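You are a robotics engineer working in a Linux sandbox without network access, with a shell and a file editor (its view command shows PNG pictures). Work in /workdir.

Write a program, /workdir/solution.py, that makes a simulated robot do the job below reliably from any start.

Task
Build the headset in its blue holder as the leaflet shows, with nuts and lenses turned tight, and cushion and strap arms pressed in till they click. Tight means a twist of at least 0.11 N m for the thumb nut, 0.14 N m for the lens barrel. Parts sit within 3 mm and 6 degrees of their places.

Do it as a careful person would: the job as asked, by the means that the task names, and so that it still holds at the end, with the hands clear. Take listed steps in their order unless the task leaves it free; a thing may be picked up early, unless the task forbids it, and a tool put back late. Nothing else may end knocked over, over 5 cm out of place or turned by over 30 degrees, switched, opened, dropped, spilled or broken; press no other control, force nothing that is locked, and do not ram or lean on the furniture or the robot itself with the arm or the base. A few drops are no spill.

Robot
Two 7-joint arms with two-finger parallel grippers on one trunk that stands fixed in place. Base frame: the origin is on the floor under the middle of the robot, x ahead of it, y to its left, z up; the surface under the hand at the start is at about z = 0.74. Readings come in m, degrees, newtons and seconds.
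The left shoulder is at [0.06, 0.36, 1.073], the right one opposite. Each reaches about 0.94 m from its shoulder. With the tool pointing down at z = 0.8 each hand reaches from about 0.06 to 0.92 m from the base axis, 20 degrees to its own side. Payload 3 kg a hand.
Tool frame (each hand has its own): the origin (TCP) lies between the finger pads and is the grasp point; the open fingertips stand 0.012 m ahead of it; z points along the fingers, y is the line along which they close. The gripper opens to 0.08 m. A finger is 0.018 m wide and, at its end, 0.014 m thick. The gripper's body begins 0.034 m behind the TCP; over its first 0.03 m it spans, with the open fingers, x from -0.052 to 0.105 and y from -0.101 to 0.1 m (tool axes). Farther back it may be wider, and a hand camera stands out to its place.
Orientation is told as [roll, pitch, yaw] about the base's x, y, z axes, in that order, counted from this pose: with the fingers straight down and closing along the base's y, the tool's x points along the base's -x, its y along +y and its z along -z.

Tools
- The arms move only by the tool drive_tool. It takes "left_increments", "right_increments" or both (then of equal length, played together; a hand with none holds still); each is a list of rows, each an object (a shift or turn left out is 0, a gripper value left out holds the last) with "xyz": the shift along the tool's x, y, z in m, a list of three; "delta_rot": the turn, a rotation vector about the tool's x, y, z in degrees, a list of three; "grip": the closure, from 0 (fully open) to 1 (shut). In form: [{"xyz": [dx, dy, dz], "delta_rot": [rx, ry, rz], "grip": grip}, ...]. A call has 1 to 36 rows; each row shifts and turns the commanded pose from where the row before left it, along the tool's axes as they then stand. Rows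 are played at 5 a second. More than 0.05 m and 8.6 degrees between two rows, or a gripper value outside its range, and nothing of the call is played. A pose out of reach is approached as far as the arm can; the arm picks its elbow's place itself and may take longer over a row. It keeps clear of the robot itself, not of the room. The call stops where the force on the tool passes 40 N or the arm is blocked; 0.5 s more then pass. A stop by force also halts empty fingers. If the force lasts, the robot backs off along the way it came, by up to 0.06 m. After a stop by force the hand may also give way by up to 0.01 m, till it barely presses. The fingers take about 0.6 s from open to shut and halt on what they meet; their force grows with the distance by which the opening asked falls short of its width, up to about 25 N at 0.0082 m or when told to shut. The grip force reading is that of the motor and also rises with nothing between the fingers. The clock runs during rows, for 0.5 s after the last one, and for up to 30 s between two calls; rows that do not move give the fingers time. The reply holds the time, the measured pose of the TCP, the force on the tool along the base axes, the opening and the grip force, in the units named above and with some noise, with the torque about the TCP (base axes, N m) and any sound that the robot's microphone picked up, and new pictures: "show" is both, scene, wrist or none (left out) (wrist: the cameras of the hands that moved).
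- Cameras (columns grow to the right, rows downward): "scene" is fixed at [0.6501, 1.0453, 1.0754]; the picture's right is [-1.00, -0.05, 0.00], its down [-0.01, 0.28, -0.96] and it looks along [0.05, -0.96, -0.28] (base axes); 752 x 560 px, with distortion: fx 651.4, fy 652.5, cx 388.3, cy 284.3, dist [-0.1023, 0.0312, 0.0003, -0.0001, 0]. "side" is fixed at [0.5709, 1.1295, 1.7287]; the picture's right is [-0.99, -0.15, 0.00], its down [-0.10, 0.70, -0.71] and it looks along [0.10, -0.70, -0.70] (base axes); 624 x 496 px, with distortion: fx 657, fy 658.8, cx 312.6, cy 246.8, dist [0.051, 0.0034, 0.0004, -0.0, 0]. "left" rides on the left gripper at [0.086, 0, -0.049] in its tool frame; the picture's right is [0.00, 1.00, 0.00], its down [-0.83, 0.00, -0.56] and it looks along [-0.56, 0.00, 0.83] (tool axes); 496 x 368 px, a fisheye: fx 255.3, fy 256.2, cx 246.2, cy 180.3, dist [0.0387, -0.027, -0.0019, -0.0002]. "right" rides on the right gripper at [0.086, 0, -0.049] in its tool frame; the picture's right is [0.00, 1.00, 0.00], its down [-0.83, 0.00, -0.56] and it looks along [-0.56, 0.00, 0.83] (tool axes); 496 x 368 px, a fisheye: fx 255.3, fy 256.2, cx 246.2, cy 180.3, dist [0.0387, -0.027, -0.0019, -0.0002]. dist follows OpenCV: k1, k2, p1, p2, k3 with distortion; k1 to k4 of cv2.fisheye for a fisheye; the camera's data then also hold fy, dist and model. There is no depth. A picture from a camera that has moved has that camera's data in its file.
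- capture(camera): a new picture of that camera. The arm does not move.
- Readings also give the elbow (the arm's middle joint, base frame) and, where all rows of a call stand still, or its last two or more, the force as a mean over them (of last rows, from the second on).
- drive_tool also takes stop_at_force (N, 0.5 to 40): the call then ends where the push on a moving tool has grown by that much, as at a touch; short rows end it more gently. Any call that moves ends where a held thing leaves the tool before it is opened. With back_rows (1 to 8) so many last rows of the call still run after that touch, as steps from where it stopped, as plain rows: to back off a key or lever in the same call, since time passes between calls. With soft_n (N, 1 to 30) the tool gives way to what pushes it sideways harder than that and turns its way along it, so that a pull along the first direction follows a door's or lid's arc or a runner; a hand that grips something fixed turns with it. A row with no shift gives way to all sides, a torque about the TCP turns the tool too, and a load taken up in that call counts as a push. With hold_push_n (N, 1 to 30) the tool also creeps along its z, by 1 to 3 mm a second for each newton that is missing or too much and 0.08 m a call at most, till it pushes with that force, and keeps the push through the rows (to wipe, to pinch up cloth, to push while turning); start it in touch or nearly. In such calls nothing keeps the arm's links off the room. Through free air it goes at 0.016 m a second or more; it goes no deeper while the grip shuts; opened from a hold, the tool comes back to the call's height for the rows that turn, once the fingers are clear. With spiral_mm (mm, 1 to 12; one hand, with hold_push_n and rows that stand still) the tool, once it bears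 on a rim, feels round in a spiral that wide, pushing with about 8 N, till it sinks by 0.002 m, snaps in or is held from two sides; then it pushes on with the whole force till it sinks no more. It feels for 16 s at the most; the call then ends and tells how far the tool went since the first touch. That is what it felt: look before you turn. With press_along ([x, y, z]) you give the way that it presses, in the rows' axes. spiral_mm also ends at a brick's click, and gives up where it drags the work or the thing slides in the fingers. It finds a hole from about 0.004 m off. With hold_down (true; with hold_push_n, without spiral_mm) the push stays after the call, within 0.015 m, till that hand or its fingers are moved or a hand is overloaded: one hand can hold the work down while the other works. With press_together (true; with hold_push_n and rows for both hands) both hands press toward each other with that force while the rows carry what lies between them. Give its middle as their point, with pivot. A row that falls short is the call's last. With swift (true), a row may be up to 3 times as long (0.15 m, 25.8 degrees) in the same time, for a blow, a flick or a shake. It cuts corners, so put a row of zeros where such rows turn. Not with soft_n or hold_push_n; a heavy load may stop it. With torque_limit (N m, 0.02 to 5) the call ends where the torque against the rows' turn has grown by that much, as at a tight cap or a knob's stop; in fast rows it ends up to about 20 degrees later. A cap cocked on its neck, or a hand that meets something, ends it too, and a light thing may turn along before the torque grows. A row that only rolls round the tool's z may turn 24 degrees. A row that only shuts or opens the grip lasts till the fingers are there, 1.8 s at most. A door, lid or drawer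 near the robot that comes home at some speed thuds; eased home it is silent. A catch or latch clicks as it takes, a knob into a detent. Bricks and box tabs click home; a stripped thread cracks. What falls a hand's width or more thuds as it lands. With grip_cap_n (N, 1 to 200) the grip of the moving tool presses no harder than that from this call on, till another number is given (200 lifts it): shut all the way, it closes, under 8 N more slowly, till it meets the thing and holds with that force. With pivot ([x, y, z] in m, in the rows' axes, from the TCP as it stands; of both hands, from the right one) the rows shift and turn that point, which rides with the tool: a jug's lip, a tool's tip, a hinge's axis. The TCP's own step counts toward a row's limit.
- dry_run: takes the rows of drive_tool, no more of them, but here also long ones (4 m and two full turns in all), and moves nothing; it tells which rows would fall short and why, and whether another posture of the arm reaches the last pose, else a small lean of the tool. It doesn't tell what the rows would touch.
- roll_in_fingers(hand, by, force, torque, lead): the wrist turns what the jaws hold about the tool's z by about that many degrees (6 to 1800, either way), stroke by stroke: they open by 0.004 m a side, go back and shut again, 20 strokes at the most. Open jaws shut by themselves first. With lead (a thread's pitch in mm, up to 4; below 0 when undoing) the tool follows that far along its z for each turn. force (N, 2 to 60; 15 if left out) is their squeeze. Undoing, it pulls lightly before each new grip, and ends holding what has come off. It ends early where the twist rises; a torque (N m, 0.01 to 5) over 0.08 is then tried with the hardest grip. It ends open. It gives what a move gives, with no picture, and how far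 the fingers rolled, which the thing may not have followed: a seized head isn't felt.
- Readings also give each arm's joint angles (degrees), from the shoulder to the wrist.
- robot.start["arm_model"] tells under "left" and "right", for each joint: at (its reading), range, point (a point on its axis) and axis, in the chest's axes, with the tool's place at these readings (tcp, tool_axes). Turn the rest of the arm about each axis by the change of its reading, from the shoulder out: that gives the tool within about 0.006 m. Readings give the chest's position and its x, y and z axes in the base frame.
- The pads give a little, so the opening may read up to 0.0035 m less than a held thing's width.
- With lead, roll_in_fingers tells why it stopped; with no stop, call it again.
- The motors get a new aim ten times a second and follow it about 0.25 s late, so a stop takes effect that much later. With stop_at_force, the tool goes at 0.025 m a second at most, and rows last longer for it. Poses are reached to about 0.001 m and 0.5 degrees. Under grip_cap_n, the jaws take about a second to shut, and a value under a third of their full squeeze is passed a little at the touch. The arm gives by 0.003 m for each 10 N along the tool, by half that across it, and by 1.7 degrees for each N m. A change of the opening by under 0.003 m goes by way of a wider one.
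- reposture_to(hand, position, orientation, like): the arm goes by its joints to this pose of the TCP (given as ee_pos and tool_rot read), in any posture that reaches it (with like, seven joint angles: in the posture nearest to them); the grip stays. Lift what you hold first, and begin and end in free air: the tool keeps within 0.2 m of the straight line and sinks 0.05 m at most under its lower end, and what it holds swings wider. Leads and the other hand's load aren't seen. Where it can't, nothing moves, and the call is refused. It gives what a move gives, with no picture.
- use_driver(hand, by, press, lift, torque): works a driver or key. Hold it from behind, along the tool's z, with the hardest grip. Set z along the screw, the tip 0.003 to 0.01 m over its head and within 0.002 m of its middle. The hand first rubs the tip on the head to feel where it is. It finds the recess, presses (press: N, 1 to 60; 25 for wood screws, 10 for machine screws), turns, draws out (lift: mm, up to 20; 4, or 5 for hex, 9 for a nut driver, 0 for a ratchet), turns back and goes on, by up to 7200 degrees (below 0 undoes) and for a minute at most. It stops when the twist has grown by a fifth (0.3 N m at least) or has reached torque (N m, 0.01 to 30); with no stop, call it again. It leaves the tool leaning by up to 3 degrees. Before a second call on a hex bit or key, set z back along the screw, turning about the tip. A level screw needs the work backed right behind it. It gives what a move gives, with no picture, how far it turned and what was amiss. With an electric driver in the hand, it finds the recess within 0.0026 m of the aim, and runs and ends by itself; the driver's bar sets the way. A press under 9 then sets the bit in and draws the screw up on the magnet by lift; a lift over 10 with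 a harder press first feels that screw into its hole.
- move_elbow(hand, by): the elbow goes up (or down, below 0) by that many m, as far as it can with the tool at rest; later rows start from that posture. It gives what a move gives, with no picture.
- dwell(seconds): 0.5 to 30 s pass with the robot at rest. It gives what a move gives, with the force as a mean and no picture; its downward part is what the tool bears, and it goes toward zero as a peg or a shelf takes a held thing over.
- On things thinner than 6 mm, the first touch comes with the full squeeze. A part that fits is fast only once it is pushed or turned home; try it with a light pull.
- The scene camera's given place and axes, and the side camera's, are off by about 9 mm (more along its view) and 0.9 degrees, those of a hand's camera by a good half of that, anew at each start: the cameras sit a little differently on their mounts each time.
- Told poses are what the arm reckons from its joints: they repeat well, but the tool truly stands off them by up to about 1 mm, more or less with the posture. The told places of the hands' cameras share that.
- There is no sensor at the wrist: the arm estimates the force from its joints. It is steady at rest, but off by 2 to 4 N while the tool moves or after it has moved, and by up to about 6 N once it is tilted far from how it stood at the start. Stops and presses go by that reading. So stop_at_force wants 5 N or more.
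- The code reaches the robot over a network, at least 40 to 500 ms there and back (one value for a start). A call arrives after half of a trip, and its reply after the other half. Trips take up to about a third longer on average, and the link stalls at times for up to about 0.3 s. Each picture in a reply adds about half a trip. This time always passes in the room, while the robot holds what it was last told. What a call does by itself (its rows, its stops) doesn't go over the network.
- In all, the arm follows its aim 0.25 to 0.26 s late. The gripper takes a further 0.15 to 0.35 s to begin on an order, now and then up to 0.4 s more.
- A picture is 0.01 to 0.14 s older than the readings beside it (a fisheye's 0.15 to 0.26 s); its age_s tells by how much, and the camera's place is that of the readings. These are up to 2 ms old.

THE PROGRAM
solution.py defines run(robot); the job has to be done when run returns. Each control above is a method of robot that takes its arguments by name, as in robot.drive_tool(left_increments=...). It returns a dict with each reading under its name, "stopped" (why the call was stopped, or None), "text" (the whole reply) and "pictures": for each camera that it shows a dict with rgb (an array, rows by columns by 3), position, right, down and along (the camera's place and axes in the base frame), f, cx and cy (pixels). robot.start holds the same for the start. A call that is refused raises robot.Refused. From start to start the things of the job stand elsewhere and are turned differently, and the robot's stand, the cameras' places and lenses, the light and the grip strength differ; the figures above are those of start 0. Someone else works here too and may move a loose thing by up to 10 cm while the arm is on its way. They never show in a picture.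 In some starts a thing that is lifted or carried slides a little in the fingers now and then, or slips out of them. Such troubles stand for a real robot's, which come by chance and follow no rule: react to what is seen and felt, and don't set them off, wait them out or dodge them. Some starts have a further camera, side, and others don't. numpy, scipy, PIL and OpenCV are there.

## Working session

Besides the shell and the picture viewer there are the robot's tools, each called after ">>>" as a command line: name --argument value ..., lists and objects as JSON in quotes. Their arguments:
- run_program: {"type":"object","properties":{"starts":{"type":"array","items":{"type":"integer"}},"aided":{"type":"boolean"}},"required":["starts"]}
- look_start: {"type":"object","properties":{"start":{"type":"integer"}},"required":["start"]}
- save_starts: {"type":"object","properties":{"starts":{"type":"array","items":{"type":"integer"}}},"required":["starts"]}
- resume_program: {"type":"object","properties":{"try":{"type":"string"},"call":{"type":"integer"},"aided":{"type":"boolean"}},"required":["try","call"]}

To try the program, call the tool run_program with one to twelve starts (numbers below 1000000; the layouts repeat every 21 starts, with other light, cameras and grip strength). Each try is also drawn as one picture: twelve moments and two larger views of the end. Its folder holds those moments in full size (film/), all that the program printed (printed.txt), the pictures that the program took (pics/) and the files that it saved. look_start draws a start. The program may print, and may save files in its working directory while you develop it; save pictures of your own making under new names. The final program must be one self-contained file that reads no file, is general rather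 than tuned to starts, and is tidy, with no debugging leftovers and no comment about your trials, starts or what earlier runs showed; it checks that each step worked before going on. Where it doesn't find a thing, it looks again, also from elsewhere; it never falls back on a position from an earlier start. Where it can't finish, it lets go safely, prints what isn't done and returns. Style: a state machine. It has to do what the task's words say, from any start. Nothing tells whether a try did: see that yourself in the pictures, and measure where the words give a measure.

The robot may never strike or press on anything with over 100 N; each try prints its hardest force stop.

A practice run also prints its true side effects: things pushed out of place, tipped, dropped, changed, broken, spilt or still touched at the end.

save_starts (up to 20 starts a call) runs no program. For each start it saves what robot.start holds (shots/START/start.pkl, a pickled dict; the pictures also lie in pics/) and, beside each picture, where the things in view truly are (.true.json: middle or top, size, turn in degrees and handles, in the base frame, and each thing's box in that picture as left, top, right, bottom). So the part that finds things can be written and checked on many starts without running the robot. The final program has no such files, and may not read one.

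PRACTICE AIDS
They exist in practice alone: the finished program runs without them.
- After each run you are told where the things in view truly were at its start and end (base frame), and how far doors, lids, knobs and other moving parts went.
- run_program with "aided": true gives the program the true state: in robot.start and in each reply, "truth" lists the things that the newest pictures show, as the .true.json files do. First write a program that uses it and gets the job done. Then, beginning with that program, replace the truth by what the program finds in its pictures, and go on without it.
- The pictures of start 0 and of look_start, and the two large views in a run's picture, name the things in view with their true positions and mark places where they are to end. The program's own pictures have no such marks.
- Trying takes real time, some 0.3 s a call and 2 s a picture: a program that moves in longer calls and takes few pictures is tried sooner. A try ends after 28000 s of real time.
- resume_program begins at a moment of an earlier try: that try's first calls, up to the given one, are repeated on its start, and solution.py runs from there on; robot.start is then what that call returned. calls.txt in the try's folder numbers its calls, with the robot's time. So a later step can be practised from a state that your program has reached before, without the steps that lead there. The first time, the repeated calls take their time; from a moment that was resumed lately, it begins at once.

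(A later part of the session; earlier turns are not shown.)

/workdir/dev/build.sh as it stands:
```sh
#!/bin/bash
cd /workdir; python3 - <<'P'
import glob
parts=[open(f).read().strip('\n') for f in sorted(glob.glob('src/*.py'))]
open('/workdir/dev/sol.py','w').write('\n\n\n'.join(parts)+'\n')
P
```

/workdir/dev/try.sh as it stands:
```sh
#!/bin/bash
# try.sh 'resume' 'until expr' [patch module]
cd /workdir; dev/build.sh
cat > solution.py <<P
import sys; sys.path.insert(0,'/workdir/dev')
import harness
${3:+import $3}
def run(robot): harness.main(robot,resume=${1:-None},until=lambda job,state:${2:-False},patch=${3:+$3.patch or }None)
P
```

```bash
cd /workdir; cat src/30_models.py; cat dev/ev.py
```

```text
# The headset's frame: x runs along it, y from the nose to the brow, z up from the bench.
STUD = 73.0
EYE = (32.0, 7.0)
PLATE = 6.0
POCKET = (47.0, -33.5)
BAY = 39.0
SOCKET = 99.5
BROW = [(62.4 + 29.6 * math.sin(a), -18.4 - 29.6 * math.cos(a)) for a in np.radians(np.arange(0, 91, 22.5))]
BROW += [(u, -v) for u, v in BROW[::-1]]
VISOR = mirrored([(5, -28), (12, -32), (20, -44), (28, -48)] + BROW)
BARE = dict(crease=0, sides=0, foot=0)


def cover_shape(shape=None):
    """The front cover with its studs and camera pockets, alone or added to a shape."""
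    shape = shape or Shape(4.0)
    shape.bulk(VISOR, 6, 21, [inset(VISOR, 3)])
    shape.mark(VISOR, 21, 1)
    shape.mark(inset(VISOR, 3)[::-1], 21, 1, 0.6)
    shape.bulk(VISOR, 6, 11)
    for side in (-1, 1):
        shape.prism(rectangle(side * STUD, 5, 9.6, 41.6), 11, 15, sign=1, top=0.4, crease=0.4, sides=0, foot=0)
        shape.prism(circle(side * STUD, 0, 2.5, 12), 15, 55, top=0, crease=0, sides=0.4, foot=0)
        shape.bulk(circle(side * STUD, 0, 2.5, 12), 15, 60)
        shape.mark(circle(side * POCKET[0], POCKET[1], 5, 12), 11.2, -1, 2.0)
        shape.bulk(rectangle(side * POCKET[0], POCKET[1], 21.2, 21.2), 11, 16.5,
                   [rectangle(side * POCKET[0], POCKET[1], 17, 17)])
    shape.swatch('white', grid(0, 10, 110, 30, 5, 2), 11)
    return shape.finish()


def holder_shape():
    """The blue holder with the front cover between its posts."""
    shape = Shape(4.0)
    plate = rectangle(0, 0, 235.4, 135.4)
    shape.prism(plate, 0, 6, top=0.6, **BARE)
    for side, (u, v) in itertools.product((-1, 1), ((50, -54.6), (50, 54.6), (98.6, 0))):
        shape.prism(circle(side * u, v, 6.1, 12), 6, 15.5, sign=-1, crease=0)
    shape.swatch('blue', around(inset(plate, 4), 28), 6)
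    shape.swatch('blue', [(0, -40), (0, -46), (0, -52), (-8, -46), (8, -46)], 6)
    return cover_shape(shape)


@functools.cache
def camera_shape():
    shape = Shape(1.5, 90)
    shape.prism(rectangle(0, 0, 15.4, 15.4), 0, 15.5, sides=1.0, foot=0.6)
    shape.mark(rectangle(0, 0, 9.2, 9.2), 16.2, -1)
    shape.mark(circle(0, 0, 4.9, 18)[::-1], -0.1, -1, 1.3, UNDER)
    shape.swatch('orange', around(rectangle(0, 0, 12.5, 12.5), 8), 15.5)
    shape.swatch('bench', circle(0, 0, 24, 8), 0)
    return shape.finish()


def board_shape():
    shape = Shape(3.0)
    shape.prism(rectangle(0, 0, 160, 56), 0, 2, crease=0, sides=0, foot=1.0)
    shape.prism(rectangle(0, 0, 16, 32), 2, 12.5, top=0.3, **BARE)
    for u, length, width in (-BAY, 49, 37), (BAY, 41, 41):
        bay = rectangle(u, 0, length, width)
        shape.prism(inset(bay, -2), 2, 5.5, [bay], sign=-1, top=0.4, crease=0, sides=0, foot=0.4)
        shape.walls(bay[::-1], 2, 5.5, sign=-1, top=0.4, crease=0, sides=0, foot=0.4)
    for side in (-1, 1):
        shape.mark(circle(side * STUD, -PLATE, 5.1, 12), 2, 1, 2.0)
    shape.swatch('green', grid(-BAY, 0, 36, 22, 4, 3) + grid(BAY, 0, 26, 26, 3, 3) + grid(0, 15, 146, 0, 2, 1), 2)
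    shape.swatch('bench', around(rectangle(0, 0, 172, 68), 16), 0)
    return shape.finish()


def battery_shape():
    shape = Shape(2.5, 180)
    shape.prism(rectangle(0, 0, 47, 35), 0, 9.4)
    for side in (-1, 1):
        shape.line((side * 17, -17, 9.4), (side * 17, 17, 9.4))
        shape.swatch('brass', grid(side * 20.3, 0, 0, 26, 1, 4), 9.4)
    shape.swatch('label', grid(0, 0, 26, 26, 2, 3), 9.4)
    return shape.finish()


def fan_shape():
    shape = Shape(2.5, 90)
    outline = mirrored([(18, -19.6), (19.6, -18), (19.6, 18), (18, 19.6)])
    shape.prism(outline, 0, 9, sign=-1, top=0, crease=0, foot=1.0)
    shape.walls(outline, 0, 9, **BARE)
    shape.mark(circle(0, 0, 7.8, 16), 9, 1)
    shape.swatch('dark', grid(0, 0, 32, 32, 4, 4), 9)
    shape.swatch('bench', around(rectangle(0, 0, 60, 60), 12), 0)
    return shape.finish()


def carrier_shape():
    shape = Shape(3.0)
    shape.prism(rectangle(0, 0, 160, 55.6), 11, 14, crease=0.7, sides=0, foot=0.3)
    for side in (-1, 1):
        shape.bulk(rectangle(side * STUD, 0, 14, 44), 0, 11)
        bay = rectangle(side * EYE[0], EYE[1] - PLATE, 44.8, 44.8)
        shape.prism(inset(bay, -2.5), 14, 17.5, [bay], sign=-1, top=0, crease=0, sides=0, foot=0.3)
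        shape.walls(bay[::-1], 14, 17.5, sign=-1, top=0, crease=0, sides=0, foot=0.6)
        shape.mark(circle(side * STUD, -PLATE, 3.5, 12), 14, -1, 2.0)
        shape.swatch('grey', grid(side * EYE[0], 0, 30, 30, 3, 3) + grid(side * 69, 12, 10, 18, 2, 2), 14)
    shape.swatch('bench', around(rectangle(0, 0, 184, 80), 16), 0)
    return shape.finish()


def screen_shape():
    shape = Shape(2.5, 90)
    shape.prism(rectangle(0, 0, 44, 44), 0, 9, top=0.4, crease=0.4)
    shape.mark(rectangle(0, 0, 40.5, 40.5), 9, -1)
    shape.swatch('navy', grid(0, 0, 32, 32, 4, 4), 9)
    shape.swatch('bench', around(rectangle(0, 0, 64, 64), 8), 0)
    return shape.finish()


def housing_shape():
    shape = Shape(3.5)
    eyes = [circle(side * EYE[0], EYE[1], 21.3) for side in (-1, 1)]
    shape.prism(VISOR, 0, 34, [inset(VISOR, 2.7)], sign=1, sides=0.3, foot=0.1)
    shape.walls(inset(VISOR, 2.7)[::-1], 25.9, 34, sign=1, crease=0.3, sides=0)
    shape.bulk(VISOR, 22, 25.5, eyes)
    for side, eye in zip((-1, 1), eyes):
        shape.prism(circle(side * EYE[0], EYE[1], 23.8), 25.5, 31.3, [eye], top=0.4, crease=0.4, sides=0, foot=0)
        shape.mark(eye[::-1], 31.3, 0, 0.5)
        shape.mark(circle(side * STUD, 0, 3.5, 8), 26.2, -1, 2.0)
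        slot = rectangle(side * SOCKET, 0, 9, 18.5)
        shape.prism(rectangle(side * SOCKET, 0, 15.8, 25.1), 12, 31.8, [slot], sign=1, sides=0.3, foot=0.2)
        shape.mark(slot[::-1], 31.8, 1, 1.5)
        shape.swatch('dark', [(side * u, v) for u, v in ((0, 36), (20, 37), (45, 36), (66, 28), (74, 14), (74, -16),
                                                         (62, -32), (40, -32), (4, -16))], 30)
    shape.swatch('white', around(inset(VISOR, 1.5), 20), 34)
    return shape.finish()


@functools.cache
def nut_shape():
    shape = Shape(1.5, 0)
    shape.prism(circle(0, 0, 7.9), 7, 17.2, sides=1.0, foot=0.3)
    shape.prism(circle(0, 0, 6.1), 0, 7, top=0, crease=0, sides=0.3, foot=0.3)
    shape.mark(circle(0, 0, 2.8, 12), 17.2, -1, 2.0)
    shape.mark(circle(0, 0, 2.8, 12)[::-1], 0, -1, 2.0, UNDER)
    shape.swatch('brass', circle(0, 0, 5.3, 8), 17.2)
    shape.swatch('bench', circle(0, 0, 22, 8), 0)
    return shape.finish()


@functools.cache
def lens_shape():
    shape = Shape(2.5, 0)
    bore = circle(0, 0, 18.9, 36)
    shape.prism(circle(0, 0, 24.5, 48), 7.3, 20.2, [bore], sign=-1, top=0, crease=1.0, sides=0.7, foot=0.7)
    shape.prism(circle(0, 0, 23.5, 48), 20.2, 21.5, [bore], sign=-1, **BARE)
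    shape.walls(bore[::-1], 17.4, 21.5, top=0.5, crease=0.8, sides=0, foot=0.3)
    shape.bulk(circle(0, 0, 19.3), 0, 16.5)
    shape.swatch('teal', np.r_[circle(0, 0, 13, 8), circle(0, 0, 6, 4)], 19)
    shape.swatch('dark', circle(0, 0, 22, 8), 21)
    shape.swatch('bench', circle(0, 0, 42, 8), 0)
    return shape.finish()


def cushion_shape():
    shape = Shape(3.5)
    rim = mirrored([(28, -48), (44, -48)] + BROW + [(44, 48), (28, 48), (14, 48)])
    across = np.abs(inset(rim, 6)[:, 0]) / 86
    height = 28.3 - 2.4 * across + 22.4 * across ** 2
    outer, inner = np.c_[inset(rim, 4.4), height], np.c_[inset(rim, 8.3), height - 2.2]
    for a, b in itertools.pairwise(range(len(rim))):
        along = unit(rim[b] - rim[a])
        face = np.array([along[1], -along[0], 0])
        shape.line(outer[a], outer[b], bulge=3.7)
        shape.line(inner[b], inner[a], bulge=6.0)
        shape.line([*rim[a], 5.4], [*rim[b], 5.4], -1, 0.7, face)
        shape.line([*inset(rim, 5.7)[b], 0.5], [*inset(rim, 5.7)[a], 0.5], -1, 0.7, -face)
        top = 4 * round(min(height[a], height[b]) / 4)
        for near, far, low in (0.6, 5, 0), (2.5, 12, top - 5):
            shape.bulk(np.r_[inset(rim, near)[[a, b]], inset(rim, far)[[b, a]]], low, top)
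    middle = np.c_[inset(rim, 7), height + 3]
    for level in 33, 41, 50:
        shape.swatch('foam', middle[np.abs(middle[:, 2] - level) < 4.5, :2], level)
    shape.swatch('bench', grid(0, 0, 80, 0, 5, 1) + grid(0, -41, 24, 0, 5, 1), 0)
    return shape.finish()


@functools.cache
def strap_shape():
    shape = Shape(2.5)
    shape.prism(rectangle(10.4, 0, 96.8, 24.2), 0, 10.8, sign=1)
    shape.prism(np.array([(-38, 9), (-55.4, 9), (-59.5, 6.8), (-59.5, -6.8), (-55.4, -9), (-38, -9)]),
                1.7, 9.6, sign=-1, crease=0, foot=0.7)
    shape.mark(rectangle(49.9, 0, 3.9, 17.9), 10.9, -1)
    shape.swatch('white', grid(-25, 0, 18, 14, 3, 2) + grid(30, 0, 22, 14, 3, 2), 10.8)
    shape.swatch('dark', grid(-49, 0, 12, 10, 2, 2), 9.6)
    shape.swatch('bench', grid(0, 0, 90, 46, 4, 2), 0)
    return shape.finish()


def grille_shape():
    """The speaker's slits, which only the outer face of a strap arm has."""
    shape = Shape(2.0)
    for u, _ in grid(1.25, 0, 17.5, 0, 6, 1):
        shape.bulk(rectangle(u, 0, 1.5, 12), 10, 10.8)
        shape.mark(rectangle(u, 0, 1.5, 12), 10.8, -1)
    return shape.finish()


LEAN = frame(turn([60, 0, 0]), [0, 0, 5])


def leaflet_shape():
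    """The leaflet as it is seen, from the middle of its foot."""
    shape = Shape(8.0, cell=2.0)
    corners = apply(LEAN, [(-209, 0, 0), (209, 0, 0), (209, 299, 0), (-209, 299, 0)])
    for a, b in zip(corners, np.roll(corners, -1, 0)):
        shape.line(a, b, 1)
    shape.bulk(rectangle(0, 30, 400, 10), 0, 5)
    for up, us in (6, np.linspace(-200, 200, 21)), (40, (-202, -60, 202)), (80, (-202, -60, 202)):
        _, v, z = apply(LEAN, [0, up, 0])
        shape.swatch('white', [(u, v) for u in us], z)
    shape.swatch('bench', grid(0, -12, 440, 0, 16, 1) + grid(0, 15, 450, 20, 2, 3), 0)
    return shape.finish()


def stand_shape():
    """The room that the leaflet and its stand take up, in the plane of the sheet."""
    shape = Shape(100.0, cell=2.0)
    shape.prism(rectangle(0, 145, 430, 320), -120, 2)
    return shape.finish()


def brink_shape():
    """What lies beyond the edges of the bench, in the holder's frame."""
    shape = Shape(1000.0, cell=4.0)
    shape.prism(rectangle(0, 50, 1700, 900), -40, -1, [rectangle(0, 80, 1184, 640)])
    return shape.finish()
"""compact list of the unusual events of runs"""
import sys,re,glob
for pat in sys.argv[1:]:
  a=pat.split('_')
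  for f in sorted(glob.glob('/workdir/runs/%03d_start%s/log.txt'%(int(a[0]),a[1] if len(a)>1 else '*'))):
    out=[]; cur=''; prev=''; tight=0
    for l in open(f):
        w=l.split()
        if not w: continue
        if l.startswith('APPROACH'):
            x=l.split('<-')[1].split(); i=x.index('tilt'); cur=x[i-2][:3]+x[i-1][0].upper()
            if 'stage' in l: out.append('>'+cur)
        if w[0] in('RELOCATE','RECOVER','BACK_OFF','PUT_BACK','SEARCH','PRESS','GIVE_UP','DRAG','RESEAT','RIGHT_UP') or w[0]=='INSERT' and prev=='INSERT' or w[0]=='CHOOSE' and prev=='APPROACH': out.append('%s:%s%s'%(cur,w[0].lower(),w[1]))
        if w[0]=='TIGHTEN': tight+=1
        if w[0]=='INSPECT' and tight: out+=['%s:tight%d'%(cur,tight)] if tight>1 else []; tight=0
        if w[0]=='STOPPED' and 'rose to' not in l: out.append('[%s]'%' '.join(w[1:])[:90])
        for k in('thud','crack','out of reach','REFUSED','Traceback'):
            if k in l: out.append('[%s %s]'%(k,w[0]))
        if re.match('[A-Z_]+ @',l): prev=w[0]
    s=' '.join(out); print(f.split('/')[3],s[:1500])
```

>>> run_program --starts '[63,64,66]'

```text
start 63: the program ran to its end; ended at 927 s after 403 calls; force stops 0; side effects: none; picture: runs/037_start63/film.png
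truly, at the start (base frame, m): main board middle [0.671, 0.337, 0.746], turned -103.0 degrees; flat battery middle [0.632, 0.207, 0.745], turned -32.0 degrees; cooling fan middle [0.72, 0.484, 0.745], turned -41.0 degrees; screen carrier middle [0.821, 0.398, 0.749], turned -97.0 degrees; visor housing middle [0.836, -0.136, 0.757], turned -90.0 degrees; camera module middle [0.576, 0.368, 0.748], turned -146.0 degrees; eye screen middle [0.867, 0.177, 0.745], turned 85.0 degrees; camera module middle [0.529, 0.146, 0.748], turned 84.0 degrees; eye screen middle [0.804, 0.543, 0.745], turned 172.0 degrees; thumb nut middle [0.613, -0.008, 0.748], turned 79.0 degrees; lens barrel middle [0.573, -0.287, 0.751], turned 104.0 degrees; strap arm middle [0.569, 0.094, 0.745], turned 93.0 degrees; thumb nut middle [0.835, 0.025, 0.749], turned -104.0 degrees; lens barrel middle [0.748, -0.367, 0.751], turned -144.0 degrees; strap arm middle [0.67, 0.033, 0.745], turned -85.0 degrees; face cushion middle [0.7, -0.175, 0.767], turned -92.0 degrees
truly, at the end (base frame, m): main board middle [0.767, 0.101, 0.762], turned -90.0 degrees; flat battery middle [0.766, 0.139, 0.763], turned -90.0 degrees; cooling fan middle [0.766, 0.061, 0.763], turned -180.0 degrees; screen carrier middle [0.767, 0.101, 0.767], turned -90.0 degrees; visor housing middle [0.76, 0.1, 0.779], turned -90.0 degrees; camera module middle [0.727, 0.147, 0.76], turned -180.0 degrees; eye screen middle [0.768, 0.069, 0.778], turned 1.0 degrees; camera module middle [0.727, 0.054, 0.76], turned 90.0 degrees; eye screen middle [0.767, 0.132, 0.778], turned -180.0 degrees; thumb nut middle [0.76, 0.173, 0.796], turned -66.0 degrees; lens barrel middle [0.767, 0.133, 0.797], turned -14.0 degrees; strap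 arm middle [0.76, 0.2, 0.833], turned -90.0 degrees; thumb nut middle [0.76, 0.027, 0.796], turned 116.0 degrees; lens barrel middle [0.767, 0.069, 0.797], turned 81.0 degrees; strap arm middle [0.76, 0.001, 0.833], turned 90.0 degrees; face cushion middle [0.76, 0.1, 0.818], turned -90.0 degrees
The headset is built.

start 64: the program ran to its end; ended at 970 s after 413 calls; force stops 0; side effects: none; picture: runs/037_start64/film.png
truly, at the start (base frame, m): main board middle [0.717, 0.372, 0.746], turned -66.0 degrees; flat battery middle [0.565, 0.305, 0.745], turned 118.0 degrees; cooling fan middle [0.622, 0.211, 0.745], turned -137.0 degrees; screen carrier middle [0.92, 0.335, 0.749], turned -49.0 degrees; visor housing middle [0.902, -0.352, 0.757], turned -21.0 degrees; camera module middle [0.64, 0.083, 0.748], turned -16.0 degrees; eye screen middle [0.697, 0.147, 0.745], turned -150.0 degrees; camera module middle [0.551, 0.123, 0.748], turned 113.0 degrees; eye screen middle [0.606, 0.437, 0.745], turned -121.0 degrees; thumb nut middle [0.58, -0.138, 0.748], turned -136.0 degrees; lens barrel middle [0.641, -0.179, 0.751], turned -176.0 degrees; strap arm middle [0.572, 0.029, 0.745], turned 66.0 degrees; thumb nut middle [0.55, -0.327, 0.748], turned -102.0 degrees; lens barrel middle [0.56, -0.474, 0.751], turned 34.0 degrees; strap arm middle [0.671, -0.013, 0.745], turned -87.0 degrees; face cushion middle [0.693, -0.369, 0.767], turned -79.0 degrees
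truly, at the end (base frame, m): main board middle [0.766, 0.001, 0.762], turned -89.0 degrees; flat battery middle [0.766, 0.039, 0.763], turned 91.0 degrees; cooling fan middle [0.767, -0.039, 0.763], turned -90.0 degrees; screen carrier middle [0.766, 0.001, 0.767], turned -89.0 degrees; visor housing middle [0.76, -0.001, 0.779], turned -89.0 degrees; camera module middle [0.726, 0.047, 0.76], turned 1.0 degrees; eye screen middle [0.767, 0.032, 0.778], turned -179.0 degrees; camera module middle [0.727, -0.047, 0.76], turned 91.0 degrees; eye screen middle [0.767, -0.032, 0.778], turned -89.0 degrees; thumb nut middle [0.759, 0.073, 0.796], turned 81.0 degrees; lens barrel middle [0.767, 0.031, 0.797], turned 65.0 degrees; strap arm middle [0.759, 0.099, 0.833], turned -90.0 degrees; thumb nut middle [0.761, -0.073, 0.796], turned -121.0 degrees; lens barrel middle [0.768, -0.033, 0.797], turned 81.0 degrees; strap arm middle [0.761, -0.1, 0.833], turned 91.0 degrees; face cushion middle [0.76, -0.001, 0.818], turned -89.0 degrees
The headset is built.

start 66: the program ran to its end; ended at 1030 s after 421 calls; force stops 0; side effects: none; picture: runs/037_start66/film.png
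truly, at the start (base frame, m): main board middle [0.76, 0.235, 0.746], turned -107.0 degrees; flat battery middle [0.625, 0.071, 0.745], turned -50.0 degrees; cooling fan middle [0.605, 0.178, 0.745], turned -91.0 degrees; screen carrier middle [0.879, 0.068, 0.749], turned 91.0 degrees; visor housing middle [0.862, -0.34, 0.757], turned -91.0 degrees; camera module middle [0.673, 0.253, 0.748], turned 91.0 degrees; eye screen middle [0.59, 0.324, 0.745], turned 97.0 degrees; camera module middle [0.643, 0.322, 0.748], turned -156.0 degrees; eye screen middle [0.897, 0.267, 0.745], turned -108.0 degrees; thumb nut middle [0.771, -0.454, 0.748], turned -144.0 degrees; lens barrel middle [0.593, -0.189, 0.751], turned 76.0 degrees; strap arm middle [0.573, -0.081, 0.745], turned 79.0 degrees; thumb nut middle [0.627, -0.562, 0.748], turned -114.0 degrees; lens barrel middle [0.723, -0.513, 0.751], turned 66.0 degrees; strap arm middle [0.655, -0.061, 0.745], turned -97.0 degrees; face cushion middle [0.7, -0.284, 0.767], turned -95.0 degrees
truly, at the end (base frame, m): main board middle [0.766, -0.05, 0.762], turned -89.0 degrees; flat battery middle [0.766, -0.011, 0.763], turned -89.0 degrees; cooling fan middle [0.767, -0.09, 0.763], turned -179.0 degrees; screen carrier middle [0.766, -0.05, 0.767], turned -89.0 degrees; visor housing middle [0.76, -0.05, 0.779], turned -89.0 degrees; camera module middle [0.728, -0.098, 0.76], turned 90.0 degrees; eye screen middle [0.767, -0.019, 0.778], turned 1.0 degrees; camera module middle [0.726, -0.004, 0.76], turned -179.0 degrees; eye screen middle [0.768, -0.082, 0.778], turned 1.0 degrees; thumb nut middle [0.76, 0.023, 0.796], turned 91.0 degrees; lens barrel middle [0.767, -0.018, 0.797], turned 138.0 degrees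; strap arm middle [0.759, 0.049, 0.833], turned -90.0 degrees; thumb nut middle [0.761, -0.123, 0.796], turned -53.0 degrees; lens barrel middle [0.768, -0.082, 0.797], turned 113.0 degrees; strap arm middle [0.761, -0.15, 0.833], turned 90.0 degrees; face cushion middle [0.76, -0.05, 0.818], turned -89.0 degrees
The headset is built.
```

```bash
cd /workdir; cp dev/sol.py dev/sol_037.py; ls runs/037_start63; for s in 63 64 66; do echo $s; grep -c . runs/037_start$s/calls.txt; done; tail -5 runs/037_start63/calls.txt | cut -c1-300
```

```text
calls.txt
film
film.png
pics
printed.txt
solution.py
63
403
64
413
66
421
399 918.2 s drive_tool
400 919.6 s drive_tool
401 919.7 s capture
402 921.2 s drive_tool
403 927.0 s drive_tool
```

View /workdir/runs/037_start64/film.png

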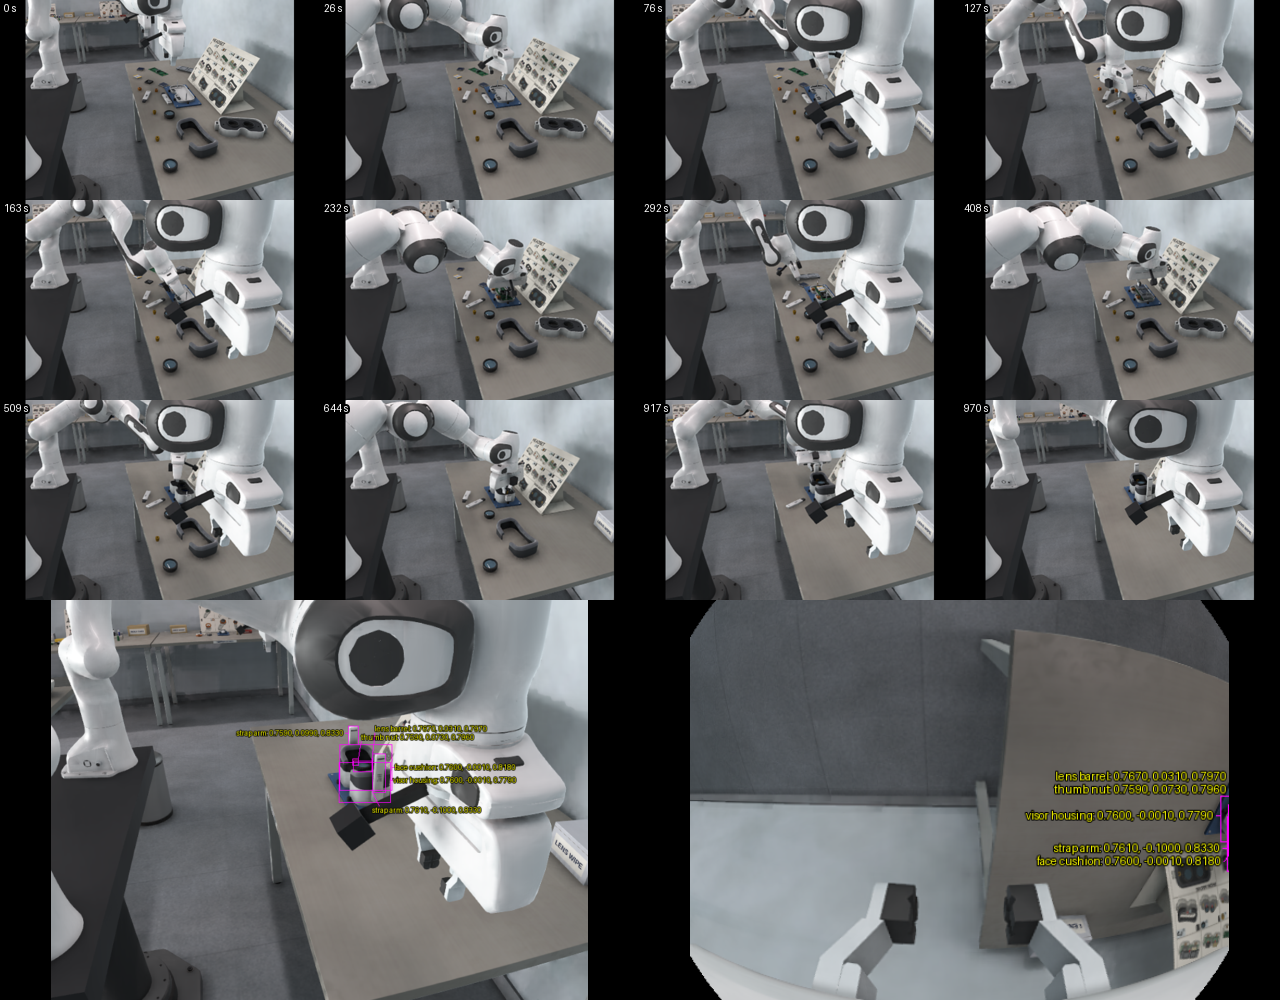

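```bash
cd /workdir; echo '{"*":[14,1,1],"from":0.2}' > dev/drops.json; dev/try.sh "('031_start45',377)" False p8; cat solution.py; cat dev/lg.sh dev/sg.sh
```

```text
import sys; sys.path.insert(0,'/workdir/dev')
import harness
import p8
def run(robot): harness.main(robot,resume=('031_start45',377),until=lambda job,state:False,patch=p8.patch or None)
#!/bin/bash
# lg.sh RUN[_N] [from-pattern] [width]
r=${1%%_*}; s=${1#$r}; s=${s#_}; s=${s#start}
grep -v "^CHOOSE\|^CARRY\|^PICK" /workdir/runs/$(printf %03d $((10#$r)))_start${s:-*}/log.txt | sed -n "/${2:-.}/,\$p" | cut -c1-${3:-170}
#!/bin/bash
# sg.sh RUN from to [width]: compact log between two call numbers
r=${1%%_*}; s=${1#*_}
awk -v a=$2 -v b=$3 '{if(match($0,/^  #[0-9]+/)) n=substr($0,4,RLENGTH-3)+0; else if(match($0,/fit p[0-9]+/)) n=substr($0,RSTART+5,RLENGTH-5)+0; if(n>=a&&n<=b) print}' /workdir/runs/$(printf %03d $((10#$r)))_start$s/log.txt | sed 's/ Tz [-0-9.]* q\(7 [-0-9]*\|\[[^]]*\]\)//; s/^ *//' | grep -v "^CHOOSE" | cut -c1-${4:-150}
```

>>> resume_program --try "031_start45" --call 377 --aided true

```text
start 45: the program ran to its end; ended at 1189 s after 115 calls; force stops 0; side effects: none; picture: runs/038_start45/film.png
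truly, at the start (base frame, m): main board middle [0.76, 0.235, 0.746], turned -107.0 degrees; flat battery middle [0.625, 0.071, 0.745], turned -50.0 degrees; cooling fan middle [0.605, 0.178, 0.745], turned -91.0 degrees; screen carrier middle [0.879, 0.068, 0.749], turned 91.0 degrees; visor housing middle [0.862, -0.34, 0.757], turned -91.0 degrees; camera module middle [0.673, 0.253, 0.748], turned 91.0 degrees; eye screen middle [0.59, 0.324, 0.745], turned 97.0 degrees; camera module middle [0.643, 0.323, 0.748], turned -155.0 degrees; eye screen middle [0.897, 0.267, 0.745], turned -108.0 degrees; thumb nut middle [0.771, -0.454, 0.748], turned -144.0 degrees; lens barrel middle [0.593, -0.189, 0.751], turned 76.0 degrees; strap arm middle [0.573, -0.081, 0.745], turned 79.0 degrees; thumb nut middle [0.627, -0.562, 0.748], turned -114.0 degrees; lens barrel middle [0.723, -0.513, 0.751], turned 66.0 degrees; strap arm middle [0.655, -0.06, 0.745], turned -97.0 degrees; face cushion middle [0.7, -0.284, 0.767], turned -95.0 degrees
truly, at the end (base frame, m): main board middle [0.766, -0.05, 0.762], turned -90.0 degrees; flat battery middle [0.767, -0.011, 0.763], turned -90.0 degrees; cooling fan middle [0.766, -0.089, 0.763], turned 180.0 degrees; screen carrier middle [0.766, -0.05, 0.767], turned -90.0 degrees; visor housing middle [0.76, -0.049, 0.779], turned -90.0 degrees; camera module middle [0.726, -0.096, 0.76], turned 89.0 degrees; eye screen middle [0.768, -0.018, 0.778], turned 90.0 degrees; camera module middle [0.726, -0.002, 0.76], turned 0.0 degrees; eye screen middle [0.767, -0.082, 0.778], turned 0.0 degrees; thumb nut middle [0.76, -0.122, 0.796], turned -86.0 degrees; lens barrel middle [0.767, -0.017, 0.797], turned 137.0 degrees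; strap arm middle [0.824, -0.203, 0.745], turned -118.0 degrees; thumb nut middle [0.76, 0.024, 0.796], turned 127.0 degrees; lens barrel middle [0.767, -0.081, 0.797], turned 111.0 degrees; strap arm middle [0.76, 0.05, 0.833], turned -90.0 degrees; face cushion middle [0.76, -0.049, 0.818], turned -90.0 degrees
Giving up: no hand can take the strap arm.
Not fitted: right strap arm.
done ['left strap arm'] calls 492 real 185
```

```bash
cd /workdir; dev/sg.sh 38_45 0 999 170 | grep -v "^#[0-9]* [0-9]*s [LR] [0-9]*r *\[" | head -150
```

```text
resumed ('031_start45', 377) approach
cwd /workdir/runs/038_start45
APPROACH @377 left strap arm <- strap arm left tilt 45 final cost 2.1 open 38.5 [572.4 -83.2 740.0 79.1 0.0] 
TRUE strap arm [0.573, -0.081, 0.745] yaw 79.0 tilt 90 [0.74, 0.751]
fit p380 strap arm sup 0.65 n131 [-0.11 -0.24 -0.08 0.00 -0.01 0.21]
fit p380 strap arm sup 0.65 n131 [-0.10 -0.26 -0.08 0.00 -0.01 0.22]
PICK @380
#382 885s L 7r saf=8.0 [580.1 -42.6 756.9] [0.1 45.1 79.3] w38.4 F [-0.3 -0.7 -1.0] 
TRUE strap arm [0.573, -0.081, 0.746] yaw 151.0 tilt 90 [0.74, 0.751]
fit p384 strap arm sup 0.53 n109 [-0.29 0.23 -0.02 -0.00 -0.00 -0.06]
CARRY @384
TRUE strap arm [0.67, 0.05, 0.888] yaw -90.0 tilt 0 [0.829, 0.948]
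fit p386 strap arm sup 0.44 n109 [0.21 0.07 0.23 -0.11 -0.60 0.01]
fit p386 strap arm sup 0.47 n109 [0.25 0.05 0.81 -0.10 -0.48 0.02]
fit p386 strap arm sup 0.48 n109 [0.76 0.04 0.95 -0.10 -0.05 0.02]
fit p386 visor housing sup 0.41 n646 [0.23 -0.54 0.06 0.00 0.00 0.11]
DROP strap arm row 1 of 6 at [-94. -60. 170.]
RECOVER @388
EXAMINE @389
TRUE strap arm [0.712, 0.05, 0.807] yaw -89.0 tilt 0 [0.748, 0.867]
TRUE strap arm [0.712, 0.05, 0.807] yaw -89.0 tilt 0 [0.748, 0.867]
TRUE strap arm [0.712, 0.05, 0.807] yaw -89.0 tilt 0 [0.748, 0.867]
TUMBLED [391, 393, 395] strap arm merit 0.12 [742.1 -59.2 745.4] yaw -108 tilt 0 flat
badge 0.00
TRUE strap arm [0.712, 0.05, 0.807] yaw -89.0 tilt 0 [0.748, 0.867]
TRUE strap arm [0.712, 0.05, 0.807] yaw -89.0 tilt 0 [0.748, 0.867]
TRUE strap arm [0.712, 0.05, 0.807] yaw -89.0 tilt 0 [0.748, 0.867]
TUMBLED [397, 399, 401] strap arm merit 0.18 [752.8 -52.4 745.4] yaw 132 tilt 0 flat
badge 0.00
APPROACH @401 left strap arm <- strap arm right tilt 0 stage cost 1.2 open 38.5 [590.5 -389.8 740.0 -89.8 0.0] 
TRUE strap arm [0.591, -0.389, 0.745] yaw -90.0 tilt 90 [0.74, 0.751]
fit p404 strap arm sup 0.68 n147 [-0.97 -0.22 -0.16 0.00 0.01 -0.46]
fit p404 strap arm sup 0.68 n147 [-1.14 -0.22 -0.11 0.00 0.00 -0.47]
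PICK @404
#406 961s R 7r saf=8.0 [591.4 -393.8 754.7] [-0.1 0.1 -90.2] w38.9 F [-0.1 -2.2 1.4] 
TRUE strap arm [0.592, -0.389, 0.745] yaw 173.0 tilt 90 [0.74, 0.751]
fit p408 strap arm sup 0.51 n127 [-0.27 1.45 -0.09 0.00 0.05 -0.54]
SET_DOWN @408
#411 973s R 3r saf=12.0 [605.3 -167.4 771.8] pg[0.28 -0.23 16.93 0.17 -0.21 0.19] w24.2 F [0.3 -1.6 0.5] 
#412 975s R 8r saf=8.0 [605.6 -166.6 754.3] pg[-0.52 0.07 -0.57 0.17 -0.21 0.19] w24.2 F [-0.7 -0.3 3.1] 
APPROACH @415 left strap arm <- strap arm left tilt 45 final cost 0.6 open 38.5 [610.1 -169.5 740.0 150.2 0.0] 
TRUE strap arm [0.609, -0.168, 0.745] yaw 150.0 tilt 90 [0.74, 0.751]
fit p419 strap arm sup 0.69 n131 [0.27 -0.13 -0.06 0.00 -0.00 0.36]
fit p419 strap arm sup 0.69 n131 [0.27 -0.13 -0.06 0.00 -0.00 0.36]
PICK @419
#421 998s L 7r saf=8.0 [590.7 -158.7 756.6] [-0.1 45.0 150.2] w38.9 F [0.6 1.0 -0.1] 
TRUE strap arm [0.609, -0.168, 0.746] yaw 171.0 tilt 90 [0.74, 0.751]
fit p423 strap arm sup 0.64 n84 [1.45 0.17 -0.05 0.00 -0.01 0.17]
CARRY @423
TRUE strap arm [0.669, 0.05, 0.887] yaw -90.0 tilt 0 [0.827, 0.946]
fit p425 strap arm sup 0.52 n84 [0.04 0.04 0.06 0.06 -0.13 0.01]
fit p425 strap arm sup 0.51 n83 [0.00 0.01 -0.09 0.08 -0.41 0.03]
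fit p425 strap arm sup 0.53 n84 [1.39 -0.13 -0.54 0.16 -0.15 -0.03]
fit p425 visor housing sup 0.39 n542 [-0.24 0.39 -0.04 0.00 -0.02 0.07]
#427 1011s L 10r saf=12.0 [759.9 60.3 886.7] pg[-0.35 0.52 34.71 0.26 0.16 0.03] w24.4 F [-1.9 -1.5 -1.8] 
INSERT @427
TRUE strap arm [0.76, 0.051, 0.866] yaw -90.0 tilt 1 [0.806, 0.925]
fit p428 strap arm sup 0.41 n84 [-0.01 0.06 -0.03 0.03 0.01 0.01]
fit p428 strap arm sup 0.39 n84 [-0.01 0.04 -1.28 0.03 0.05 0.02]
fit p428 strap arm sup 0.38 n84 [1.21 0.20 2.18 0.46 7.96 0.02]
fit p428 visor housing sup 0.37 n245 [0.22 0.39 0.22 -0.00 -0.00 -0.02]
#430 1016s L 16r saf=8.0 [760.1 60.0 853.5] pg[-0.25 0.22 1.51 -0.07 0.07 0.01] w24.4 F [-1.0 1.0 -0.9] heard: snap | STOP 16 force
TRUE strap arm [0.76, 0.05, 0.833] yaw -90.0 tilt 0 [0.773, 0.892]
fit p431 strap arm sup 0.64 n65 [0.04 -0.08 0.21 0.03 -0.13 -0.01]
fit p431 strap arm sup 0.50 n84 [-0.00 -0.06 0.28 0.01 -0.22 -0.02]
fit p431 strap arm sup 0.51 n84 [2.11 -0.08 0.68 0.04 2.53 -0.05]
fit p431 visor housing sup 0.43 n132 [-0.03 0.03 -0.14 -0.00 -0.01 -0.03]
CLICK @431
INSPECT @433
TRUE strap arm [0.76, 0.05, 0.833] yaw -90.0 tilt 0 [0.773, 0.892]
fit p435 visor housing sup 0.42 n214 [0.00 0.01 0.27 -0.00 -0.00 -0.04]
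fit p435 strap arm sup 0.53 n115 [0.42 0.17 0.09 -0.01 -0.01 0.03]
fit p435 strap arm sup 0.61 n110 [1.02 0.05 -1.52 -0.50 -1.75 0.15]
SEARCH @435
TRUE strap arm [0.706, 0.111, 0.749] yaw 95.0 tilt 94 [0.74, 0.759]
TRUE strap arm [0.706, 0.111, 0.749] yaw 95.0 tilt 94 [0.74, 0.759]
TRUE strap arm [0.706, 0.111, 0.749] yaw 95.0 tilt 94 [0.74, 0.759]
seen p437 strap arm [(0.32, '[707 107 97]'), (0.12, '[921 -147 21]')]
seen p439 strap arm [(0.45, '[707 110 96]'), (0.16, '[972 -151 87]')]
seen p441 strap arm [(0.48, '[706 110 98]')]
EXAMINE @441
TRUE strap arm [0.706, 0.111, 0.749] yaw 95.0 tilt 94 [0.74, 0.759]
TRUE strap arm [0.706, 0.111, 0.749] yaw 95.0 tilt 94 [0.74, 0.759]
TRUE strap arm [0.706, 0.111, 0.749] yaw 95.0 tilt 94 [0.74, 0.759]
TUMBLED [443, 445, 447] strap arm merit 0.52 [705.3 109.6 746.5] yaw 96 tilt 3
badge 0.73
TRUE strap arm [0.706, 0.111, 0.749] yaw 95.0 tilt 94 [0.74, 0.759]
TRUE strap arm [0.706, 0.111, 0.749] yaw 95.0 tilt 94 [0.74, 0.759]
TRUE strap arm [0.706, 0.111, 0.749] yaw 95.0 tilt 94 [0.74, 0.759]
TUMBLED [449, 451, 453] strap arm merit 0.44 [705.3 109.7 747.4] yaw 96 tilt 4
badge 0.69
APPROACH @453 right strap arm <- strap arm left tilt 0 stage cost 0.8 open 38.5 [705.5 109.7 742.0 95.7 3.9] 
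TRUE strap arm [0.706, 0.111, 0.749] yaw 95.0 tilt 94 [0.74, 0.759]
fit p455 strap arm sup 0.71 n148 [-0.25 -0.34 0.07 0.10 -0.58 -0.28]
fit p455 strap arm sup 0.72 n148 [-0.08 -0.26 0.22 0.67 -0.83 -0.28]
PICK @455
#457 1089s L 7r saf=8.0 [705.0 114.8 756.5] [1.6 -2.7 -84.7] w38.6 F [-2.8 0.2 -0.4] 
TRUE strap arm [0.706, 0.111, 0.75] yaw 128.0 tilt 94 [0.74, 0.759]
fit p459 strap arm sup 0.70 n122 [-0.75 -0.18 0.33 -0.41 0.52 0.05]
SET_DOWN @459
#461 1097s L 3r saf=12.0 [607.2 14.6 772.0] pg[0.07 -0.14 17.66 0.13 -0.20 0.08] w24.2 F [-3.0 0.5 -0.1] 
#462 1099s L 8r saf=8.0 [607.3 14.5 753.4] pg[0.17 -0.04 -0.94 0.13 -0.20 0.08] w24.2 F [-1.2 0.1 -1.1] 
APPROACH @465 right strap arm <- strap arm right tilt 45 final cost 0.6 open 38.5 [610.0 9.8 740.0 120.1 0.0] 
TRUE strap arm [0.61, 0.012, 0.745] yaw -60.0 tilt 90 [0.74, 0.751]
fit p468 strap arm sup 0.72 n131 [-0.28 -0.74 -0.19 0.00 -0.00 -0.14]
fit p468 strap arm sup 0.72 n131 [-0.29 -0.74 -0.18 0.00 -0.00 -0.14]
PICK @468
#470 1119s R 7r saf=8.0 [600.3 28.9 757.7] [0.2 45.0 120.0] w38.2 F [0.9 2.4 -0.1] 
TRUE strap arm [0.61, 0.012, 0.746] yaw -96.0 tilt 90 [0.74, 0.751]
fit p472 strap arm sup 0.62 n89 [0.81 -0.29 -0.03 0.00 -0.01 -0.36]
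CARRY @472
TRUE strap arm [0.671, -0.151, 0.889] yaw -90.0 tilt 0 [0.829, 0.948]
fit p474 strap arm sup 0.54 n89 [-0.07 0.03 0.05 0.05 -0.03 0.01]
fit p474 strap arm sup 0.55 n90 [-0.34 0.03 0.06 0.05 -0.19 0.02]
fit p474 strap arm sup 0.51 n88 [1.33 0.21 -0.29 -0.08 0.44 0.09]
fit p474 visor housing sup 0.35 n639 [-0.55 -1.17 -0.41 0.01 -0.02 -0.01]
DROP strap arm row 5 of 6 at [ 94.   0. 169.]
RECOVER @476
EXAMINE @477
TRUE strap arm [0.824, -0.203, 0.745] yaw -118.0 tilt 90 [0.74, 0.751]
TRUE strap arm [0.824, -0.203, 0.745] yaw -118.0 tilt 90 [0.74, 0.751]
TRUE strap arm [0.76, 0.05, 0.833] yaw -90.0 tilt 0 [0.773, 0.892]
TUMBLED [479, 481, 483] strap arm merit 0.48 [824.0 -204.6 745.4] yaw 5 tilt 0 flat
badge 0.51
TRUE strap arm [0.824, -0.203, 0.745] yaw -118.0 tilt 90 [0.74, 0.751]
TRUE strap arm [0.824, -0.203, 0.745] yaw -118.0 tilt 90 [0.74, 0.751]
TRUE strap arm [0.824, -0.203, 0.745] yaw -118.0 tilt 90 [0.74, 0.751]
TUMBLED [485, 487, 489] strap arm merit 0.40 [823.7 -204.0 743.5] yaw 5 tilt 2
badge 0.85
Giving up: no hand can take the strap arm.
GIVE_UP @489
FINISH @490
Not fitted: right strap arm.
```

```bash
cd /workdir; cat dev/ck.py dev/sub.py; ls runs/038_start45/ck | sort -n | tail -3; cat dev/tiptest.py | head -30; grep -n "RECOVER" runs/0[0-3]*/log.txt | head -20
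```

```text
import sys,os; sys.path.insert(0,'/workdir/dev')
os.chdir('/tmp')
import harness, glob, common
from sol import *
def job_at(r,n=None):
    a=str(r).split('_'); d=glob.glob('/workdir/runs/%03d_%s'%(int(a[0]),'start'+a[1].replace('start','') if len(a)>1 else '*'))[0]
    if n is None: n=max(int(f.split('/')[-1][:-4]) for f in glob.glob(d+'/ck/*.pkl'))
    class R: start=dict(common.start(0),pictures={})
    job=Job(R); st=harness.load(job,d+'/ck/%d.pkl'%n); return job,st
def sub(f,a,b,n=None):
    f=f if '/' in f else __import__('glob').glob('/workdir/src/%s*.py'%f)[0]
    s=open(f).read(); assert a in s,(f,a); assert n or s.count(a)==1,(f,a,s.count(a)); open(f,'w').write(s.replace(a,b))
def cut(f,a,b,new):
    f=f if '/' in f else __import__('glob').glob('/workdir/src/%s*.py'%f)[0]
    s=open(f).read(); i=s.index(a); j=s.index(b,i) if b else len(s); open(f,'w').write(s[:i]+new+s[j:])
477.pkl
489.pkl
490.pkl
import sys,time; sys.path.insert(0,'/workdir/dev')
from fv import *
from ck import job_at
import os
def first(r,name):
    L=open(run_dir(r)+'/log.txt').read(); return int(re.search(r'APPROACH @(\d+) '+name,L).group(1))
rng=np.random.default_rng(0)
for name,spins in (('left camera',[ON_SIDE,ON_BACK]),('left thumb',[ON_SIDE,ON_BACK]),('left lens',[ON_SIDE,ON_BACK]),('left strap',[(90,0,0),'down']),('right strap',['down'])):
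    job,st=job_at('31_45',first('31_45',name)); part=[p for p in job.loose if p.kind is job.place.kind][0]; sh=part.kind.shape
    for spin in spins:
        out=[]; t0=time.time()
        for k in range(8):
            while True:
                part.face_down=spin=='down'
                part.pose=placed(rng.uniform(580,800),rng.uniform(-250,300),740,rng.uniform(0,360))
                if not part.face_down: part.pose=part.pose@resting(sh,spin)
                if room(apply(part.pose,solid_points(sh)),job.things(part))>15: break
            p=plan_move(job.arms,part,job.holder@part.seat(job.place),job.things(part))
            out.append(p and '%s%.1f/%.0f'%('F'*p.final,p.cost,tilt_of(p.goal)))
        print(name,spin,out,'%.1fs'%((time.time()-t0)/8))
runs/028_start21/log.txt:200:RECOVER @118
runs/028_start21/log.txt:650:RECOVER @344
runs/028_start21/log.txt:704:RECOVER @369
runs/031_start51/log.txt:638:RECOVER @376
runs/035_start44/log.txt:654:RECOVER @347
runs/035_start57/log.txt:262:RECOVER @151
runs/035_start57/log.txt:652:RECOVER @352
runs/035_start57/log.txt:679:RECOVER @367
runs/035_start59/log.txt:273:RECOVER @155
runs/035_start60/log.txt:430:RECOVER @228
runs/035_start60/log.txt:452:RECOVER @239
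runs/035_start60/log.txt:771:RECOVER @415
runs/035_start60/log.txt:792:RECOVER @426
runs/035_start61/log.txt:65:RECOVER @58
runs/035_start61/log.txt:86:RECOVER @69
runs/035_start61/log.txt:141:RECOVER @95
runs/035_start62/log.txt:115:RECOVER @78
runs/036_start44/log.txt:66:RECOVER @57
runs/036_start44/log.txt:237:RECOVER @164
runs/036_start44/log.txt:359:RECOVER @232
```

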